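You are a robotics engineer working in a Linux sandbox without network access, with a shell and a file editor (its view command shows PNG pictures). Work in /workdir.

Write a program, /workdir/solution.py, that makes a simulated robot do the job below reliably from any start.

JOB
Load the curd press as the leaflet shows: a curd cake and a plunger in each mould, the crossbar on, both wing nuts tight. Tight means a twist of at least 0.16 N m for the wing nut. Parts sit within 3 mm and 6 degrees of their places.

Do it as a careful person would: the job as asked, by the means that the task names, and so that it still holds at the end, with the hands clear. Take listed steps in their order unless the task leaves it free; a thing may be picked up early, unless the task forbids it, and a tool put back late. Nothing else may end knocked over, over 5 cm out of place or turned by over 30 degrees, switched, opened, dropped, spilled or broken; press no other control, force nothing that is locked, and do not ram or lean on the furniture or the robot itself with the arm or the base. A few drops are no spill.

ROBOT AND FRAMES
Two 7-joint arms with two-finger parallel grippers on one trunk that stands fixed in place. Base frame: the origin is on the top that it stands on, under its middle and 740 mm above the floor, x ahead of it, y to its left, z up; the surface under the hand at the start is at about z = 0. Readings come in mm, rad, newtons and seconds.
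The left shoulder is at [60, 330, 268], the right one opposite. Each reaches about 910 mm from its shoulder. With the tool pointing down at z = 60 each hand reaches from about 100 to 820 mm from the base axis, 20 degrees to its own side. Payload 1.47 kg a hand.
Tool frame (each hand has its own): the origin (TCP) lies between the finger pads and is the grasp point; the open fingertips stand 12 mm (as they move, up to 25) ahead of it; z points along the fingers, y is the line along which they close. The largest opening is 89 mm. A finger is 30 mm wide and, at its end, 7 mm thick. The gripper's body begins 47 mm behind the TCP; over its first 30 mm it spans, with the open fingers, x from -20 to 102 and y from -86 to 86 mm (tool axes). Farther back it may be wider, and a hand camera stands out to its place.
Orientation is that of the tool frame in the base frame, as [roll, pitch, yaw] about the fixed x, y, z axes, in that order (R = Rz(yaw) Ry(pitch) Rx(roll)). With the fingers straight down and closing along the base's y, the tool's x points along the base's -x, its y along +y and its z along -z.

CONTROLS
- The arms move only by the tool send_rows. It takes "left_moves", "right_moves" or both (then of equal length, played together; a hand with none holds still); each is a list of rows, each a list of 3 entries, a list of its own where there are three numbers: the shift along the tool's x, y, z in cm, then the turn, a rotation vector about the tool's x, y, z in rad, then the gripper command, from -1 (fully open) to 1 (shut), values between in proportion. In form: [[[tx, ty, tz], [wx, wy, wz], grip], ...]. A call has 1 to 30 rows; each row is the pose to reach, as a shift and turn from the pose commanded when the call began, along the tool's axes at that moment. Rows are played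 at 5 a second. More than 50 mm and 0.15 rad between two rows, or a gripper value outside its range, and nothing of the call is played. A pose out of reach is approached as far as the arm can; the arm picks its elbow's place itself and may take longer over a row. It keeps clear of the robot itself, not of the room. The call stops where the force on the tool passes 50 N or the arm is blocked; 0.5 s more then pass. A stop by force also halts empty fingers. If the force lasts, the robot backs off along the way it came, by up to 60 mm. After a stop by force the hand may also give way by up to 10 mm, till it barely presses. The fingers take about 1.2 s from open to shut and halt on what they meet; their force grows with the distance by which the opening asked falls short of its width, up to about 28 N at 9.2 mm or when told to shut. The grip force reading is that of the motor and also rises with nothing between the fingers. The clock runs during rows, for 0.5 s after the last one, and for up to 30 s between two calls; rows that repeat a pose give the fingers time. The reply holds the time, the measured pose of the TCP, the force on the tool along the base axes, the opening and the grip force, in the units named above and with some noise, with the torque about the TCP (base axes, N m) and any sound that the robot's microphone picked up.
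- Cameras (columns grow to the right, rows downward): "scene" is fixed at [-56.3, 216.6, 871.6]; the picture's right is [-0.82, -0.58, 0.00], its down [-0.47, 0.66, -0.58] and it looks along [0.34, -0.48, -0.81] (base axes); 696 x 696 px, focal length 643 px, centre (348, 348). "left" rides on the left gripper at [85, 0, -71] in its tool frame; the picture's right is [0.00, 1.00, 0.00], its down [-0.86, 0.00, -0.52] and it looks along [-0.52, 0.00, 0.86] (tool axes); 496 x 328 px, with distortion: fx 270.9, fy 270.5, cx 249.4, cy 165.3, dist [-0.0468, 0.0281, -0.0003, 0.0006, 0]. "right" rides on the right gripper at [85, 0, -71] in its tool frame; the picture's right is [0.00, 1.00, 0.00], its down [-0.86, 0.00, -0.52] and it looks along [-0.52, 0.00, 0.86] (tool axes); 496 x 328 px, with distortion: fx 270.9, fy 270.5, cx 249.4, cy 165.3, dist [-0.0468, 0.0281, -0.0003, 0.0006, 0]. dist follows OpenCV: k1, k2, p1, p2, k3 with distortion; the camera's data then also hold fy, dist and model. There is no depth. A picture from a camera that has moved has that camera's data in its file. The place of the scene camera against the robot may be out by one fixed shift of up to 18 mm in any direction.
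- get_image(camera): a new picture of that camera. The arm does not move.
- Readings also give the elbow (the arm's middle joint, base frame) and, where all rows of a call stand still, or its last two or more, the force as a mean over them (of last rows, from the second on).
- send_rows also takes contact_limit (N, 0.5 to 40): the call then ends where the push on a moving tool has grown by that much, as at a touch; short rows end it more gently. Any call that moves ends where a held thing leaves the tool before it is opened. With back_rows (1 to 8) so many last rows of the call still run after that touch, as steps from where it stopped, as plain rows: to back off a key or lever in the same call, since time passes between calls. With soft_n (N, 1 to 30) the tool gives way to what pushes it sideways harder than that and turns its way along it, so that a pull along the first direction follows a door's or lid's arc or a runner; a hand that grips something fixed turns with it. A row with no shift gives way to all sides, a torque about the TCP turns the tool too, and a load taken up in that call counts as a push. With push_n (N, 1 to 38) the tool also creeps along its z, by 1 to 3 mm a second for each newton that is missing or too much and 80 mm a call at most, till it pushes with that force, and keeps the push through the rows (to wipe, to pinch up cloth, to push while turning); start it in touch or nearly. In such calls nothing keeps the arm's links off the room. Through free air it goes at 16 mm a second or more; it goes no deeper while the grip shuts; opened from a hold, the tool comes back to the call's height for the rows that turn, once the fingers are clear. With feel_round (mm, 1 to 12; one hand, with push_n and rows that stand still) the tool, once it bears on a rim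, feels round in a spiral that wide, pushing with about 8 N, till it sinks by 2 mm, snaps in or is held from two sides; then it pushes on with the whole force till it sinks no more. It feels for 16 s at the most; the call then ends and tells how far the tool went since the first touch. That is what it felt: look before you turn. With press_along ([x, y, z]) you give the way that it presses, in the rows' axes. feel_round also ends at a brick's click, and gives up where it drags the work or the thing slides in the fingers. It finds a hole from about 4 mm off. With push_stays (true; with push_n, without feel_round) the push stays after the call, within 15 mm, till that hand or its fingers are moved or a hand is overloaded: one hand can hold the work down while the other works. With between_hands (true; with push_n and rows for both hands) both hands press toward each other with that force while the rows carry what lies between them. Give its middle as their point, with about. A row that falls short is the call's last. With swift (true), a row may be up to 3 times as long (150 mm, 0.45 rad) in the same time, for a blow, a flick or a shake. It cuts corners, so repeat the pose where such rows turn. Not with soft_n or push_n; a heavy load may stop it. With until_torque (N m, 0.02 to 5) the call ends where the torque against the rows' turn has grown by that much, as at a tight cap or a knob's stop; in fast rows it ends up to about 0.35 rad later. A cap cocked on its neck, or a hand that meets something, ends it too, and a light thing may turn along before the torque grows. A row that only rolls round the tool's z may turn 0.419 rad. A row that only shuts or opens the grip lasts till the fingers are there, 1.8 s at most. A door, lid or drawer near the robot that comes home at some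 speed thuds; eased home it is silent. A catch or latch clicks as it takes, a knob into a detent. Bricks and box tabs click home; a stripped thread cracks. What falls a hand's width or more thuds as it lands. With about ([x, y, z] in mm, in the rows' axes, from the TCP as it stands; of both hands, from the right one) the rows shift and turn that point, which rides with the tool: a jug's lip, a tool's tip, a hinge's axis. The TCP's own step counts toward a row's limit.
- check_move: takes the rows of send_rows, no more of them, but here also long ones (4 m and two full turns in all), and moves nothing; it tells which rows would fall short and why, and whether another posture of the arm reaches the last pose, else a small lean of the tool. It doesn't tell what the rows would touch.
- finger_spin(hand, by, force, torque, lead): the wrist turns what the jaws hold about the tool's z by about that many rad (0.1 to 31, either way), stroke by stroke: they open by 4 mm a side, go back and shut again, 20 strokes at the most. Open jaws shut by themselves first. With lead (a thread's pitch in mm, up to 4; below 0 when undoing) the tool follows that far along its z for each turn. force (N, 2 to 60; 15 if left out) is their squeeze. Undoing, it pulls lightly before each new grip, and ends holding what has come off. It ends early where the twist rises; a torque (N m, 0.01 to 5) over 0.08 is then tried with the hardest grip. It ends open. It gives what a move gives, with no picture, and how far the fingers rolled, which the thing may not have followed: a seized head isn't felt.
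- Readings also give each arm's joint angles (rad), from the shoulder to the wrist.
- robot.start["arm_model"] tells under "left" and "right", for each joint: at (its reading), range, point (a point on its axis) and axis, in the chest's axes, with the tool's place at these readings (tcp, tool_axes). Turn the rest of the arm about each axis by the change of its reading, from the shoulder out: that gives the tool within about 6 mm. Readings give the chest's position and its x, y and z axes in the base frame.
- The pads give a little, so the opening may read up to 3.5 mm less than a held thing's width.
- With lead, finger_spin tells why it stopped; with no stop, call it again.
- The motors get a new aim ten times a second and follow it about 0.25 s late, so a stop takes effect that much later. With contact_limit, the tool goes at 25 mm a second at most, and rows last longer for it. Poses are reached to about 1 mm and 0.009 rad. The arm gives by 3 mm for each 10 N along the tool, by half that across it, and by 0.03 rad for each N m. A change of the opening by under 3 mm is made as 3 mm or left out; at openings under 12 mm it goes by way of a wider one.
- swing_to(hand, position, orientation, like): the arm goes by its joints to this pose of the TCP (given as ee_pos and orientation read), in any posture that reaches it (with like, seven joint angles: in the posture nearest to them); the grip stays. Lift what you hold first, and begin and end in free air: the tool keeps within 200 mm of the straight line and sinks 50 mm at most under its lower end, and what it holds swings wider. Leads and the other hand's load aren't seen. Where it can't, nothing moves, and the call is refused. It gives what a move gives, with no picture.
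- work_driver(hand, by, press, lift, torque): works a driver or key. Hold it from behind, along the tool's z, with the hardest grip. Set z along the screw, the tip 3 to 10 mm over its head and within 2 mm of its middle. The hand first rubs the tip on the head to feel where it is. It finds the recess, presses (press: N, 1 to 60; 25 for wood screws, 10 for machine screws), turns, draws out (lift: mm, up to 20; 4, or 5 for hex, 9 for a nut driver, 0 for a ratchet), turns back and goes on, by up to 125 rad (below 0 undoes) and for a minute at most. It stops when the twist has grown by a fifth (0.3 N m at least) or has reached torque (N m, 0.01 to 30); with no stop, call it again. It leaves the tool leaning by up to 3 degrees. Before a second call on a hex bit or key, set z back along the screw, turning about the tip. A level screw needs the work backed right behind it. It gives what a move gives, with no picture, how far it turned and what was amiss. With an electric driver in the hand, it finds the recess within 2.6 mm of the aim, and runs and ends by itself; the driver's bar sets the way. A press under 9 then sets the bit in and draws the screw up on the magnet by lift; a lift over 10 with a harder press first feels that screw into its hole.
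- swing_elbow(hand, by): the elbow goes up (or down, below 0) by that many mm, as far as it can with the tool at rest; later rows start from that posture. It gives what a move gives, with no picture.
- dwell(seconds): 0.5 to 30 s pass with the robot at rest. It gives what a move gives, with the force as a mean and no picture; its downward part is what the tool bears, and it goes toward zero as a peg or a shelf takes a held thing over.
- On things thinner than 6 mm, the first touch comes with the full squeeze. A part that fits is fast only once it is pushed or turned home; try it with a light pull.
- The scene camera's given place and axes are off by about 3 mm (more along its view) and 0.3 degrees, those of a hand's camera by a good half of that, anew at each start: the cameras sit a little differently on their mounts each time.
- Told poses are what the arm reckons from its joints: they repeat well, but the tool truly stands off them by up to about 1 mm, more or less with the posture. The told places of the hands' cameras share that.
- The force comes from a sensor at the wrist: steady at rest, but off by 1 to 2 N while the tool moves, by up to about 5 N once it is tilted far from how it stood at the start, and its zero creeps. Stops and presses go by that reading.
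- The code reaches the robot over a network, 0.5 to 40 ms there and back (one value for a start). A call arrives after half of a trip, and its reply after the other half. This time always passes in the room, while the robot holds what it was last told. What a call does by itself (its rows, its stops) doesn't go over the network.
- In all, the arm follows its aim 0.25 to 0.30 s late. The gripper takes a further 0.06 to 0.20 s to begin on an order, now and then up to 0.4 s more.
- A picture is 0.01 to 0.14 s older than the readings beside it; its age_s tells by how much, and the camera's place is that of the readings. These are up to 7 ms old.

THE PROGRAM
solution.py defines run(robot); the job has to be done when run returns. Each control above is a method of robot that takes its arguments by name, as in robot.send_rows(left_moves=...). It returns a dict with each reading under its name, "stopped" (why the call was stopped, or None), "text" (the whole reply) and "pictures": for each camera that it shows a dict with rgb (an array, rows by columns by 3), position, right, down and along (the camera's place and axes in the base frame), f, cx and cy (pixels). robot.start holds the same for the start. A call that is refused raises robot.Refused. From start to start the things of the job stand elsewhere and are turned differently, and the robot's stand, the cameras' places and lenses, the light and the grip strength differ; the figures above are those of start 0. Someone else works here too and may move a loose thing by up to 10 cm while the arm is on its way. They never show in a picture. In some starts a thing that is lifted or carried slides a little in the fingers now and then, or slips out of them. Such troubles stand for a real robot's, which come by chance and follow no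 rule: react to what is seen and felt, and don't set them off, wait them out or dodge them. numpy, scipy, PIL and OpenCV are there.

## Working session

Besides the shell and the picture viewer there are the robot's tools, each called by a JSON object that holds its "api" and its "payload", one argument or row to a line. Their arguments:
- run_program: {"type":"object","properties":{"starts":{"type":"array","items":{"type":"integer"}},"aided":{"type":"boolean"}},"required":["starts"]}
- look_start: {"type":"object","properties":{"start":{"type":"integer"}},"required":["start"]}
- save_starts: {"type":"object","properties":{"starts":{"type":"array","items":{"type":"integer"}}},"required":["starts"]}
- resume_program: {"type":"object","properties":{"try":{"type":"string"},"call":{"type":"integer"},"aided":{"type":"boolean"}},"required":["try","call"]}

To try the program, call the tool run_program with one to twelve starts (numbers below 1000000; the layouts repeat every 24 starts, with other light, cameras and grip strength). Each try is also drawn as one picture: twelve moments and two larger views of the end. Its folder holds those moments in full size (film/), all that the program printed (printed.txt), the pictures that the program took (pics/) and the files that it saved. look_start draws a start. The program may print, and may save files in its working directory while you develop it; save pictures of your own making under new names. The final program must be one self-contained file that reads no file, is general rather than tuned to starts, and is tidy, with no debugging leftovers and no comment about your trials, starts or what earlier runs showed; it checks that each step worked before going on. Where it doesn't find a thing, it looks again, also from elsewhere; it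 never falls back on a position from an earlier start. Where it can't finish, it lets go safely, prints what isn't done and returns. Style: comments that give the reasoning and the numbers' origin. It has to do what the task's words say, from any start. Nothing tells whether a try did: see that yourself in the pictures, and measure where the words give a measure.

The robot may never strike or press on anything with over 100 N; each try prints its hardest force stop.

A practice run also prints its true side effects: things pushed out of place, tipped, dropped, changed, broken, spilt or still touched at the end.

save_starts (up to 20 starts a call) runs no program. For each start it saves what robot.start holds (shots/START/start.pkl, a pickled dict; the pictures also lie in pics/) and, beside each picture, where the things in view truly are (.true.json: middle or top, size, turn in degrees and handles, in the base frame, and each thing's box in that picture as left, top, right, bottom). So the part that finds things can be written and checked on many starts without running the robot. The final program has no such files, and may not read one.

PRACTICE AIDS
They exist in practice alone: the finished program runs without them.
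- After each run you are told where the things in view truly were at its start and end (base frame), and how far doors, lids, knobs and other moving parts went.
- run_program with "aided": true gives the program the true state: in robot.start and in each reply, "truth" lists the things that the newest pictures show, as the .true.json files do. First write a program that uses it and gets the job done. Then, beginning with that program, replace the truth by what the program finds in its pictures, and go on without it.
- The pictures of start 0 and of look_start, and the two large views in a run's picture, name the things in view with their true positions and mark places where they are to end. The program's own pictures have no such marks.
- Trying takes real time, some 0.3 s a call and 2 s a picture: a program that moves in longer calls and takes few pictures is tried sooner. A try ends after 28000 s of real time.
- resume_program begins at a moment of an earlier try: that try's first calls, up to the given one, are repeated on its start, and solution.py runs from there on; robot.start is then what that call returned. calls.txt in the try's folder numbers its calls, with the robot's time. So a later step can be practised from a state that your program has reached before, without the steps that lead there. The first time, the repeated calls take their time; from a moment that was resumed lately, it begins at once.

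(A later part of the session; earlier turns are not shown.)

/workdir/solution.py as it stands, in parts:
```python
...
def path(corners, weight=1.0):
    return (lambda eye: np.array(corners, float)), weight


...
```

{"api": "run_program", "payload": {
  "starts": [135,136,137,138,139,140,141,142,143,144,145,146]
}}

```text
start 135: the program ran to its end; ended at 1104 s after 685 calls; force stops 0; side effects: none; picture: runs/060_start135/film.png
truly, at the start (base frame, mm): curd press base middle [200.0, -260.0, 75.0], turned 82.0 degrees; slotted curd mould middle [218.0, -450.0, 41.0], turned 0.0 degrees; curd cake middle [332.0, 54.0, 25.0], turned -100.0 degrees; wooden plunger middle [218.0, -548.0, 36.0], turned 0.0 degrees; slotted curd mould middle [312.0, -450.0, 41.0], turned 0.0 degrees; curd cake middle [246.0, 58.0, 31.0], turned -77.0 degrees; wooden plunger middle [312.0, -548.0, 36.0], turned 0.0 degrees; press crossbar middle [130.0, 12.0, 27.0], turned -83.0 degrees; wing nut middle [181.0, 96.0, 21.0], turned -83.0 degrees; wing nut middle [185.0, 39.0, 21.0], turned -175.0 degrees; curd press leaflet middle [518.0, -269.0, 133.0], turned -80.0 degrees; cream dairy board middle [205.0, 21.0, 9.0], turned -173.0 degrees; red painted board middle [265.0, -500.0, 5.0], turned 0.0 degrees
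truly, at the end (base frame, mm): curd press base middle [201.0, -261.0, 75.0], turned 83.0 degrees; slotted curd mould middle [196.0, -303.0, 57.0], turned 67.0 degrees; curd cake middle [197.0, -304.0, 47.0], turned -90.0 degrees; wooden plunger middle [198.0, -303.0, 94.0], turned 97.0 degrees; slotted curd mould middle [207.0, -218.0, 57.0], turned 54.0 degrees; wooden plunger middle [208.0, -217.0, 94.0], turned 82.0 degrees; press crossbar middle [201.0, -261.0, 129.0], turned 83.0 degrees; wing nut middle [189.0, -360.0, 148.0], turned 122.0 degrees; wing nut middle [213.0, -161.0, 148.0], turned 142.0 degrees; noodle machine crank middle [324.0, 544.0, 187.0], turned to 0.0 degrees (shut 0.0, open 360.0); noodle tray middle [310.0, 600.0, 113.0], turned 0.0 degrees; red painted board middle [265.0, -500.0, 5.0], turned 0.0 degrees
truly, parts that move: noodle machine crank turns from 0 (shut) to 360 (open) degrees: 0 at the start, 0 to 0 on the way, 0 at the end
The press is loaded and both wing nuts are tight.

start 136: the program ran to its end; ended at 1148 s after 715 calls; force stops 0; side effects: none; picture: runs/060_start136/film.png
truly, at the start (base frame, mm): curd press base middle [161.0, -164.0, 75.0], turned 3.0 degrees; slotted curd mould middle [184.0, -391.0, 41.0], turned -3.0 degrees; wooden plunger middle [179.0, -489.0, 36.0], turned -3.0 degrees; slotted curd mould middle [276.0, -371.0, 41.0], turned 56.0 degrees; curd cake middle [207.0, 90.0, 31.0], turned 97.0 degrees; wooden plunger middle [257.0, -477.0, 36.0], turned 177.0 degrees; press crossbar middle [90.0, 77.0, 27.0], turned -90.0 degrees; wing nut middle [146.0, 125.0, 21.0], turned 3.0 degrees; wing nut middle [143.0, 52.0, 21.0], turned -7.0 degrees; curd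 press leaflet middle [465.0, -223.0, 133.0], turned -94.0 degrees; cream dairy board middle [166.0, 77.0, 9.0], turned 180.0 degrees
truly, at the end (base frame, mm): curd press base middle [161.0, -164.0, 75.0], turned 2.0 degrees; slotted curd mould middle [118.0, -165.0, 57.0], turned 43.0 degrees; wooden plunger middle [118.0, -165.0, 94.0], turned 89.0 degrees; slotted curd mould middle [205.0, -162.0, 57.0], turned 88.0 degrees; wooden plunger middle [205.0, -161.0, 94.0], turned -122.0 degrees; press crossbar middle [160.0, -163.0, 129.0], turned -178.0 degrees; wing nut middle [61.0, -168.0, 148.0], turned 38.0 degrees; garlic press lever middle [95.0, 1018.0, 331.0], turned to 0.0 degrees (shut 0.0, open 93.0); garlic press middle [95.0, 933.0, 158.0], turned -90.0 degrees
truly, parts that move: noodle machine crank turns from 0 (shut) to 360 (open) degrees: 0 at the start, 0 to 0 on the way, 0 at the end; garlic press lever turns from 0 (shut) to 93 (open) degrees: 0 at the start, 0 to 0 on the way, 0 at the end
The press is loaded and both wing nuts are tight.

start 137: the program ran to its end; ended at 1083 s after 668 calls; force stops 0; side effects: none; picture: runs/060_start137/film.png
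truly, at the start (base frame, mm): curd press base middle [225.0, -255.0, 75.0], turned -90.0 degrees; slotted curd mould middle [190.0, -442.0, 41.0], turned -152.0 degrees; curd cake middle [347.0, -122.0, 21.0], turned -119.0 degrees; wooden plunger middle [222.0, -544.0, 36.0], turned -2.0 degrees; slotted curd mould middle [403.0, -508.0, 31.0], turned -91.0 degrees; curd cake middle [309.0, 8.0, 31.0], turned -60.0 degrees; wooden plunger middle [316.0, -547.0, 36.0], turned -2.0 degrees; press crossbar middle [168.0, 28.0, 27.0], turned -90.0 degrees; wing nut middle [234.0, 45.0, 21.0], turned 164.0 degrees; wing nut middle [228.0, -5.0, 21.0], turned -90.0 degrees; curd press leaflet middle [499.0, -245.0, 133.0], turned -91.0 degrees; cream dairy board middle [244.0, 27.0, 9.0], turned 180.0 degrees
truly, at the end (base frame, mm): curd press base middle [225.0, -255.0, 75.0], turned -90.0 degrees; slotted curd mould middle [226.0, -298.0, 57.0], turned -90.0 degrees; curd cake middle [227.0, -298.0, 47.0], turned -155.0 degrees; wooden plunger middle [226.0, -297.0, 94.0], turned 88.0 degrees; slotted curd mould middle [226.0, -212.0, 57.0], turned -17.0 degrees; curd cake middle [227.0, -211.0, 47.0], turned -66.0 degrees; wooden plunger middle [227.0, -212.0, 94.0], turned 73.0 degrees; press crossbar middle [226.0, -254.0, 129.0], turned 90.0 degrees; wing nut middle [225.0, -355.0, 148.0], turned 34.0 degrees; wing nut middle [226.0, -155.0, 148.0], turned -115.0 degrees; noodle machine crank middle [324.0, 544.0, 187.0], turned to 0.0 degrees (shut 0.0, open 360.0); noodle tray middle [310.0, 600.0, 113.0], turned 0.0 degrees; red painted board middle [270.0, -497.0, 5.0], turned -2.0 degrees
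truly, parts that move: noodle machine crank turns from 0 (shut) to 360 (open) degrees: 0 at the start, 0 to 0 on the way, 0 at the end
The press is loaded and both wing nuts are tight.

start 138: the program ran to its end; ended at 1120 s after 689 calls; force stops 0; side effects: none; picture: runs/060_start138/film.png
truly, at the start (base frame, mm): curd press base middle [240.0, -206.0, 75.0], turned 1.0 degrees; slotted curd mould middle [218.0, -454.0, 41.0], turned 5.0 degrees; curd cake middle [316.0, -101.0, 31.0], turned 85.0 degrees; wooden plunger middle [237.0, -535.0, 36.0], turned -70.0 degrees; slotted curd mould middle [327.0, -422.0, 41.0], turned 18.0 degrees; curd cake middle [283.0, 17.0, 31.0], turned 179.0 degrees; wooden plunger middle [320.0, -543.0, 36.0], turned 5.0 degrees; press crossbar middle [148.0, 15.0, 27.0], turned -91.0 degrees; wing nut middle [264.0, 84.0, 21.0], turned -156.0 degrees; wing nut middle [198.0, 20.0, 21.0], turned -63.0 degrees; curd press leaflet middle [514.0, -264.0, 133.0], turned -97.0 degrees; cream dairy board middle [224.0, 14.0, 9.0], turned 179.0 degrees; red painted board middle [269.0, -500.0, 5.0], turned 5.0 degrees
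truly, at the end (base frame, mm): curd press base middle [239.0, -207.0, 75.0], turned 1.0 degrees; slotted curd mould middle [196.0, -207.0, 57.0], turned 66.0 degrees; curd cake middle [281.0, -207.0, 47.0], turned 86.0 degrees; wooden plunger middle [283.0, -207.0, 94.0], turned -25.0 degrees; slotted curd mould middle [283.0, -207.0, 57.0], turned 66.0 degrees; wooden plunger middle [196.0, -208.0, 94.0], turned 66.0 degrees; press crossbar middle [239.0, -207.0, 129.0], turned 1.0 degrees; wing nut middle [139.0, -208.0, 148.0], turned -175.0 degrees; wing nut middle [339.0, -206.0, 148.0], turned -105.0 degrees; noodle machine crank middle [324.0, 544.0, 187.0], turned to 0.0 degrees (shut 0.0, open 360.0); noodle tray middle [310.0, 600.0, 113.0], turned 0.0 degrees; red painted board middle [269.0, -500.0, 5.0], turned 5.0 degrees
truly, parts that move: noodle machine crank turns from 0 (shut) to 360 (open) degrees: 0 at the start, 0 to 0 on the way, 0 at the end
nut: the wing nut is stuck above the bar
The press is loaded and both wing nuts are tight.

start 139: the program ran to its end; ended at 1367 s after 839 calls; force stops 0; side effects: none; picture: runs/060_start139/film.png
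truly, at the start (base frame, mm): curd press base middle [219.0, -209.0, 75.0], turned 176.0 degrees; slotted curd mould middle [180.0, -451.0, 41.0], turned 128.0 degrees; curd cake middle [321.0, -1.0, 31.0], turned -6.0 degrees; wooden plunger middle [217.0, -553.0, 36.0], turned 2.0 degrees; slotted curd mould middle [295.0, -439.0, 41.0], turned -159.0 degrees; curd cake middle [247.0, 24.0, 31.0], turned 166.0 degrees; wooden plunger middle [311.0, -550.0, 36.0], turned 2.0 degrees; press crossbar middle [146.0, 16.0, 27.0], turned -88.0 degrees; wing nut middle [203.0, 96.0, 21.0], turned -88.0 degrees; wing nut middle [274.0, 98.0, 21.0], turned -9.0 degrees; curd press leaflet middle [514.0, -252.0, 133.0], turned -99.0 degrees; cream dairy board middle [222.0, 19.0, 9.0], turned -178.0 degrees; red painted board middle [262.0, -504.0, 5.0], turned 2.0 degrees
truly, at the end (base frame, mm): curd press base middle [219.0, -209.0, 75.0], turned 176.0 degrees; slotted curd mould middle [176.0, -206.0, 57.0], turned -161.0 degrees; wooden plunger middle [176.0, -206.0, 94.0], turned 103.0 degrees; slotted curd mould middle [263.0, -212.0, 57.0], turned -105.0 degrees; curd cake middle [262.0, -211.0, 47.0], turned 165.0 degrees; wooden plunger middle [264.0, -212.0, 94.0], turned 62.0 degrees; press crossbar middle [219.0, -210.0, 129.0], turned 176.0 degrees; wing nut middle [319.0, -216.0, 148.0], turned -147.0 degrees; wing nut middle [119.0, -202.0, 148.0], turned 21.0 degrees; noodle machine crank middle [324.0, 544.0, 187.0], turned to 0.0 degrees (shut 0.0, open 360.0); noodle tray middle [310.0, 600.0, 113.0], turned 0.0 degrees; red painted board middle [262.0, -504.0, 5.0], turned 2.0 degrees
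truly, parts that move: noodle machine crank turns from 0 (shut) to 360 (open) degrees: 0 at the start, 0 to 0 on the way, 0 at the end
cake: the cake slipped out
cake: the cake does not sit in its place
The press is loaded and both wing nuts are tight.

start 140: the program ran to its end; ended at 1199 s after 755 calls; force stops 0; side effects: none; picture: runs/060_start140/film.png
truly, at the start (base frame, mm): curd press base middle [221.0, -247.0, 75.0], turned -89.0 degrees; slotted curd mould middle [223.0, -443.0, 41.0], turned -2.0 degrees; curd cake middle [346.0, -114.0, 26.0], turned 14.0 degrees; wooden plunger middle [219.0, -541.0, 36.0], turned -2.0 degrees; slotted curd mould middle [306.0, -448.0, 41.0], turned -96.0 degrees; curd cake middle [267.0, 58.0, 31.0], turned -76.0 degrees; wooden plunger middle [313.0, -544.0, 36.0], turned -2.0 degrees; press crossbar middle [154.0, 20.0, 27.0], turned -90.0 degrees; wing nut middle [214.0, 98.0, 21.0], turned -90.0 degrees; wing nut middle [224.0, -12.0, 21.0], turned 176.0 degrees; cream dairy board middle [230.0, 20.0, 9.0], turned 180.0 degrees; curd press leaflet middle [538.0, -292.0, 133.0], turned -91.0 degrees; red painted board middle [268.0, -494.0, 5.0], turned -2.0 degrees
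truly, at the end (base frame, mm): curd press base middle [221.0, -247.0, 75.0], turned -89.0 degrees; slotted curd mould middle [222.0, -290.0, 57.0], turned 27.0 degrees; wooden plunger middle [223.0, -290.0, 94.0], turned 89.0 degrees; slotted curd mould middle [221.0, -204.0, 57.0], turned -48.0 degrees; wooden plunger middle [221.0, -204.0, 94.0], turned 73.0 degrees; press crossbar middle [221.0, -246.0, 129.0], turned -89.0 degrees; wing nut middle [219.0, -147.0, 148.0], turned -150.0 degrees; wing nut middle [222.0, -347.0, 148.0], turned 109.0 degrees; noodle machine crank middle [324.0, 544.0, 187.0], turned to 0.0 degrees (shut 0.0, open 360.0); noodle tray middle [310.0, 600.0, 113.0], turned 0.0 degrees; red painted board middle [268.0, -494.0, 5.0], turned -2.0 degrees
truly, parts that move: noodle machine crank turns from 0 (shut) to 360 (open) degrees: 0 at the start, 0 to 0 on the way, 0 at the end
cake: the cake is not where it was
nut: the wing nut is stuck above the bar
The press is loaded and both wing nuts are tight.

start 141: the program ran to its end; ended at 1303 s after 804 calls; force stops 0; side effects: none; picture: runs/060_start141/film.png
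truly, at the start (base frame, mm): curd press base middle [242.0, -261.0, 75.0], turned -86.0 degrees; slotted curd mould middle [219.0, -447.0, 41.0], turned 149.0 degrees; curd cake middle [290.0, -89.0, 31.0], turned -97.0 degrees; wooden plunger middle [228.0, -550.0, 36.0], turned -2.0 degrees; slotted curd mould middle [342.0, -468.0, 41.0], turned 57.0 degrees; curd cake middle [272.0, 48.0, 31.0], turned 110.0 degrees; wooden plunger middle [322.0, -552.0, 36.0], turned -2.0 degrees; press crossbar middle [154.0, 20.0, 27.0], turned -90.0 degrees; wing nut middle [214.0, 98.0, 21.0], turned -90.0 degrees; wing nut middle [214.0, -12.0, 21.0], turned -90.0 degrees; curd press leaflet middle [536.0, -276.0, 133.0], turned -94.0 degrees; cream dairy board middle [230.0, 20.0, 9.0], turned 180.0 degrees; red painted board middle [277.0, -503.0, 5.0], turned -2.0 degrees
truly, at the end (base frame, mm): curd press base middle [242.0, -261.0, 75.0], turned -86.0 degrees; slotted curd mould middle [244.0, -303.0, 57.0], turned 168.0 degrees; curd cake middle [245.0, -302.0, 47.0], turned -144.0 degrees; wooden plunger middle [244.0, -303.0, 94.0], turned 4.0 degrees; slotted curd mould middle [238.0, -218.0, 57.0], turned 107.0 degrees; curd cake middle [238.0, -217.0, 47.0], turned 93.0 degrees; wooden plunger middle [238.0, -218.0, 94.0], turned 43.0 degrees; press crossbar middle [241.0, -261.0, 129.0], turned -86.0 degrees; wing nut middle [235.0, -161.0, 148.0], turned -141.0 degrees; wing nut middle [248.0, -361.0, 148.0], turned 178.0 degrees; noodle machine crank middle [324.0, 544.0, 187.0], turned to 0.0 degrees (shut 0.0, open 360.0); noodle tray middle [310.0, 600.0, 113.0], turned 0.0 degrees; red painted board middle [277.0, -503.0, 5.0], turned -2.0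 degrees
truly, parts that move: noodle machine crank turns from 0 (shut) to 360 (open) degrees: 0 at the start, 0 to 0 on the way, 0 at the end
plunger: the plunger slipped out
The press is loaded and both wing nuts are tight.

start 142: the program ran to its end; ended at 1155 s after 729 calls; force stops 0; side effects: none; picture: runs/060_start142/film.png
truly, at the start (base frame, mm): curd press base middle [204.0, -255.0, 75.0], turned -91.0 degrees; slotted curd mould middle [214.0, -447.0, 41.0], turned 0.0 degrees; curd cake middle [351.0, -324.0, 21.0], turned -124.0 degrees; wooden plunger middle [219.0, -523.0, 36.0], turned 84.0 degrees; slotted curd mould middle [339.0, -444.0, 41.0], turned -57.0 degrees; curd cake middle [282.0, 13.0, 31.0], turned -172.0 degrees; wooden plunger middle [307.0, -545.0, 36.0], turned 0.0 degrees; press crossbar middle [154.0, 20.0, 27.0], turned -90.0 degrees; wing nut middle [215.0, 73.0, 21.0], turned 27.0 degrees; wing nut middle [214.0, -12.0, 21.0], turned -90.0 degrees; curd press leaflet middle [526.0, -268.0, 133.0], turned -87.0 degrees; cream dairy board middle [230.0, 20.0, 9.0], turned -180.0 degrees; red painted board middle [261.0, -497.0, 5.0], turned 0.0 degrees
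truly, at the end (base frame, mm): curd press base middle [204.0, -255.0, 75.0], turned -91.0 degrees; slotted curd mould middle [204.0, -298.0, 57.0], turned 102.0 degrees; curd cake middle [206.0, -213.0, 47.0], turned -81.0 degrees; wooden plunger middle [206.0, -211.0, 94.0], turned -172.0 degrees; slotted curd mould middle [206.0, -212.0, 57.0], turned 3.0 degrees; curd cake middle [204.0, -297.0, 47.0], turned 27.0 degrees; wooden plunger middle [204.0, -298.0, 94.0], turned 43.0 degrees; press crossbar middle [203.0, -256.0, 129.0], turned 88.0 degrees; wing nut middle [202.0, -355.0, 148.0], turned -55.0 degrees; wing nut middle [206.0, -155.0, 148.0], turned -114.0 degrees; noodle machine crank middle [324.0, 544.0, 187.0], turned to 0.0 degrees (shut 0.0, open 360.0); noodle tray middle [310.0, 600.0, 113.0], turned 0.0 degrees; red painted board middle [261.0, -497.0, 5.0], turned 0.0 degrees
truly, parts that move: noodle machine crank turns from 0 (shut) to 360 (open) degrees: 0 at the start, 0 to 0 on the way, 0 at the end
cake: the cake is not where it was
The press is loaded and both wing nuts are tight.

start 143: the program ran to its end; ended at 1093 s after 673 calls; force stops 0; side effects: none; picture: runs/060_start143/film.png
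truly, at the start (base frame, mm): curd press base middle [214.0, -265.0, 75.0], turned -85.0 degrees; slotted curd mould middle [230.0, -457.0, 41.0], turned -6.0 degrees; curd cake middle [344.0, -86.0, 28.0], turned 158.0 degrees; wooden plunger middle [242.0, -544.0, 36.0], turned 99.0 degrees; slotted curd mould middle [312.0, -450.0, 41.0], turned 0.0 degrees; curd cake middle [288.0, 24.0, 31.0], turned 180.0 degrees; wooden plunger middle [312.0, -548.0, 36.0], turned 0.0 degrees; press crossbar middle [154.0, 20.0, 27.0], turned -90.0 degrees; wing nut middle [206.0, -8.0, 21.0], turned 48.0 degrees; curd press leaflet middle [525.0, -258.0, 133.0], turned -86.0 degrees; cream dairy board middle [230.0, 20.0, 9.0], turned 180.0 degrees; red painted board middle [265.0, -500.0, 5.0], turned 0.0 degrees
truly, at the end (base frame, mm): curd press base middle [213.0, -265.0, 75.0], turned -85.0 degrees; slotted curd mould middle [217.0, -308.0, 57.0], turned -16.0 degrees; curd cake middle [210.0, -222.0, 47.0], turned -149.0 degrees; wooden plunger middle [217.0, -308.0, 94.0], turned 164.0 degrees; slotted curd mould middle [210.0, -223.0, 57.0], turned 49.0 degrees; curd cake middle [216.0, -308.0, 47.0], turned -111.0 degrees; wooden plunger middle [210.0, -223.0, 94.0], turned 87.0 degrees; press crossbar middle [213.0, -265.0, 129.0], turned -85.0 degrees; wing nut middle [205.0, -165.0, 148.0], turned -4.0 degrees; wing nut middle [222.0, -365.0, 148.0], turned 58.0 degrees; noodle machine crank middle [324.0, 544.0, 187.0], turned to 0.0 degrees (shut 0.0, open 360.0); noodle tray middle [310.0, 600.0, 113.0], turned 0.0 degrees; red painted board middle [265.0, -500.0, 5.0], turned 0.0 degrees
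truly, parts that move: noodle machine crank turns from 0 (shut) to 360 (open) degrees: 0 at the start, 0 to 0 on the way, 0 at the end
The press is loaded and both wing nuts are tight.

start 144: the program ran to its end; ended at 1150 s after 721 calls; force stops 0; side effects: none; picture: runs/060_start144/film.png
truly, at the start (base frame, mm): curd press base middle [243.0, -258.0, 75.0], turned -79.0 degrees; slotted curd mould middle [262.0, -437.0, 41.0], turned -94.0 degrees; curd cake middle [288.0, -60.0, 31.0], turned -180.0 degrees; wooden plunger middle [218.0, -548.0, 36.0], turned 0.0 degrees; slotted curd mould middle [398.0, -522.0, 31.0], turned 76.0 degrees; curd cake middle [288.0, 24.0, 31.0], turned -180.0 degrees; wooden plunger middle [291.0, -522.0, 36.0], turned 170.0 degrees; press crossbar middle [154.0, 20.0, 27.0], turned -90.0 degrees; wing nut middle [260.0, 91.0, 21.0], turned 156.0 degrees; wing nut middle [210.0, 9.0, 21.0], turned -160.0 degrees; curd press leaflet middle [510.0, -244.0, 133.0], turned -89.0 degrees; red painted board middle [265.0, -500.0, 5.0], turned 0.0 degrees; cream dairy board middle [230.0, 20.0, 9.0], turned -180.0 degrees
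truly, at the end (base frame, mm): curd press base middle [242.0, -258.0, 75.0], turned -79.0 degrees; slotted curd mould middle [251.0, -301.0, 57.0], turned -53.0 degrees; curd cake middle [249.0, -301.0, 47.0], turned 136.0 degrees; wooden plunger middle [250.0, -300.0, 94.0], turned 56.0 degrees; slotted curd mould middle [234.0, -216.0, 57.0], turned 145.0 degrees; curd cake middle [234.0, -215.0, 47.0], turned 148.0 degrees; wooden plunger middle [234.0, -216.0, 94.0], turned -150.0 degrees; press crossbar middle [243.0, -259.0, 129.0], turned -79.0 degrees; wing nut middle [261.0, -357.0, 148.0], turned 122.0 degrees; noodle machine crank middle [324.0, 544.0, 187.0], turned to 0.0 degrees (shut 0.0, open 360.0); noodle tray middle [310.0, 600.0, 113.0], turned 0.0 degrees; red painted board middle [265.0, -500.0, 5.0], turned 0.0 degrees
truly, parts that move: noodle machine crank turns from 0 (shut) to 360 (open) degrees: 0 at the start, 0 to 0 on the way, 0 at the end
mould: the mould is not where it was
The press is loaded and both wing nuts are tight.

start 145: the program ran to its end; ended at 1068 s after 659 calls; force stops 0; side effects: none; picture: runs/060_start145/film.png
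truly, at the start (base frame, mm): curd press base middle [225.0, -255.0, 75.0], turned -90.0 degrees; slotted curd mould middle [218.0, -450.0, 41.0], turned 0.0 degrees; curd cake middle [332.0, -84.0, 31.0], turned 167.0 degrees; slotted curd mould middle [321.0, -429.0, 41.0], turned -96.0 degrees; curd cake middle [295.0, 68.0, 31.0], turned 48.0 degrees; wooden plunger middle [312.0, -548.0, 36.0], turned 0.0 degrees; press crossbar middle [157.0, 17.0, 27.0], turned -89.0 degrees; wing nut middle [221.0, 74.0, 21.0], turned -122.0 degrees; wing nut middle [218.0, -13.0, 21.0], turned -89.0 degrees; curd press leaflet middle [516.0, -255.0, 133.0], turned -92.0 degrees; red painted board middle [265.0, -500.0, 5.0], turned 0.0 degrees; cream dairy board middle [233.0, 19.0, 9.0], turned -179.0 degrees
truly, at the end (base frame, mm): curd press base middle [224.0, -256.0, 75.0], turned -90.0 degrees; slotted curd mould middle [224.0, -299.0, 57.0], turned 28.0 degrees; curd cake middle [226.0, -214.0, 47.0], turned 152.0 degrees; wooden plunger middle [225.0, -300.0, 94.0], turned 60.0 degrees; slotted curd mould middle [225.0, -214.0, 57.0], turned -51.0 degrees; curd cake middle [226.0, -300.0, 47.0], turned -21.0 degrees; wooden plunger middle [225.0, -214.0, 94.0], turned 68.0 degrees; press crossbar middle [225.0, -256.0, 129.0], turned -90.0 degrees; wing nut middle [224.0, -156.0, 148.0], turned -160.0 degrees; wing nut middle [224.0, -356.0, 148.0], turned -146.0 degrees; noodle machine crank middle [324.0, 544.0, 187.0], turned to 0.0 degrees (shut 0.0, open 360.0); noodle tray middle [310.0, 600.0, 113.0], turned 0.0 degrees; red painted board middle [265.0, -500.0, 5.0], turned 0.0 degrees
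truly, parts that move: noodle machine crank turns from 0 (shut) to 360 (open) degrees: 0 at the start, 0 to 0 on the way, 0 at the end
The press is loaded and both wing nuts are tight.

start 146: the program ran to its end; ended at 1133 s after 724 calls; force stops 0; side effects: none; picture: runs/060_start146/film.png
truly, at the start (base frame, mm): curd press base middle [239.0, -255.0, 75.0], turned -77.0 degrees; slotted curd mould middle [218.0, -450.0, 41.0], turned 0.0 degrees; curd cake middle [362.0, 56.0, 21.0], turned -26.0 degrees; wooden plunger middle [218.0, -548.0, 36.0], turned 0.0 degrees; slotted curd mould middle [302.0, -468.0, 41.0], turned 124.0 degrees; curd cake middle [290.0, -7.0, 31.0], turned 94.0 degrees; wooden plunger middle [312.0, -548.0, 36.0], turned 0.0 degrees; press crossbar middle [154.0, 20.0, 27.0], turned -90.0 degrees; wing nut middle [257.0, 67.0, 21.0], turned 114.0 degrees; wing nut middle [224.0, 4.0, 21.0], turned 13.0 degrees; curd press leaflet middle [502.0, -294.0, 133.0], turned -95.0 degrees; cream dairy board middle [230.0, 20.0, 9.0], turned -180.0 degrees; red painted board middle [265.0, -500.0, 5.0], turned 0.0 degrees
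truly, at the end (base frame, mm): curd press base middle [237.0, -253.0, 75.0], turned -76.0 degrees; slotted curd mould middle [248.0, -296.0, 57.0], turned 13.0 degrees; curd cake middle [228.0, -212.0, 47.0], turned -79.0 degrees; wooden plunger middle [248.0, -297.0, 94.0], turned 59.0 degrees; slotted curd mould middle [226.0, -212.0, 57.0], turned -177.0 degrees; curd cake middle [249.0, -296.0, 47.0], turned 24.0 degrees; wooden plunger middle [227.0, -213.0, 94.0], turned 80.0 degrees; press crossbar middle [238.0, -253.0, 129.0], turned -76.0 degrees; wing nut middle [212.0, -156.0, 148.0], turned 96.0 degrees; wing nut middle [262.0, -350.0, 148.0], turned -55.0 degrees; noodle machine crank middle [324.0, 544.0, 187.0], turned to 0.0 degrees (shut 0.0, open 360.0); noodle tray middle [310.0, 600.0, 113.0], turned 0.0 degrees; red painted board middle [265.0, -500.0, 5.0], turned 0.0 degrees
truly, parts that move: noodle machine crank turns from 0 (shut) to 360 (open) degrees: 0 at the start, 0 to 0 on the way, 0 at the end
The press is loaded and both wing nuts are tight.
```

```bash
cd /workdir; cmp solution.py runs/060_start135/solution.py && echo same; python3 - <<'EOF'
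import glob,cv2,numpy as np,os
def pics(s): return sorted(glob.glob(f'/workdir/runs/060_start{s}/pics/*.png'),key=lambda f:int(os.path.basename(f).split('_')[0]))
num=lambda f:int(os.path.basename(f).split('_')[0])
rows=[]
for s in (136,144,138,140):
    fs=pics(s); print(s,[num(f) for f in fs[-22:]])
    # pictures taken right after a long stretch without any: the looks after tightening
    after=[f for a,f in zip(fs,fs[1:]) if num(f)-num(a)>60]
    extra=[]
    if s in (138,140):
        extra=[f for a,f in zip(fs,fs[1:]) if 12<=num(f)-num(a)<=60 and num(f)>num(after[0])][:1]
    sel=sorted(after+extra,key=num); print('  shown',[num(f) for f in sel]); ims=[]
    for f in sel[:3]:
        im=cv2.imread(f); im=cv2.resize(im,(496,328)); cv2.putText(im,f'{s} {os.path.basename(f)}',(3,14),0,.5,(0,255,255),1); ims.append(im)
    while len(ims)<3: ims.append(np.zeros((328,496,3),np.uint8))
    rows.append(np.hstack(ims))
cv2.imwrite('/workdir/w/a.png',np.vstack(rows))
EOF
```

```text
same
136 [387, 390, 397, 401, 404, 414, 419, 553, 561, 565, 569, 575, 580, 583, 590, 595, 598, 606, 614, 624, 633, 764]
  shown [553, 764]
144 [398, 405, 411, 414, 421, 427, 430, 438, 442, 445, 453, 464, 468, 602, 607, 610, 617, 621, 624, 635, 639, 770]
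  shown [602, 770]
138 [347, 352, 355, 362, 369, 372, 379, 382, 385, 396, 401, 538, 546, 564, 569, 572, 580, 584, 587, 597, 602, 740]
  shown [538, 564, 740]
140 [411, 416, 419, 426, 436, 439, 446, 450, 453, 464, 469, 602, 607, 610, 618, 621, 624, 634, 638, 770, 779, 806]
  shown [602, 770, 806]
```

View /workdir/w/a.png

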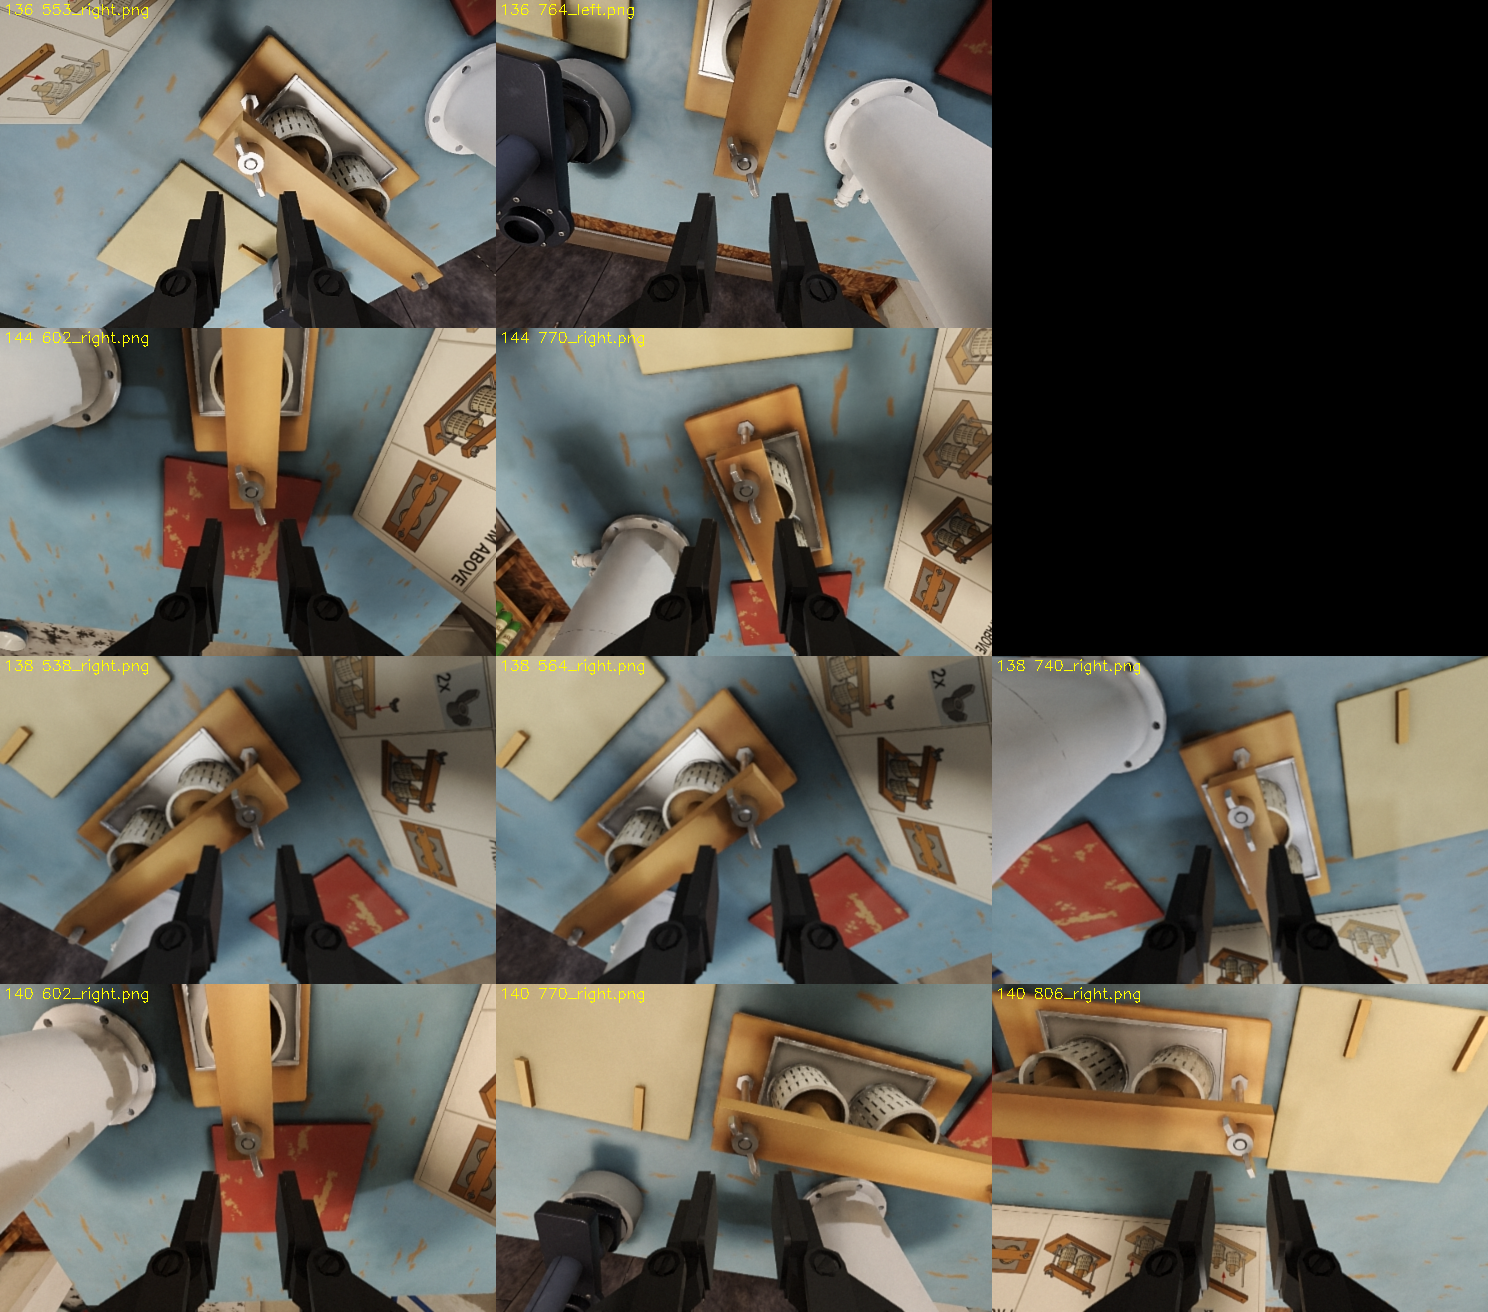

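```bash
cd /workdir && cmp solution.py w/solution_060.py && echo same && python3 -c "import ast;ast.parse(open('solution.py').read());print('parses')" && wc -l solution.py && grep -nE "open\(|truth|pickle|np\.load|imread" solution.py | head
```

```text
same
parses
1856 solution.py
```

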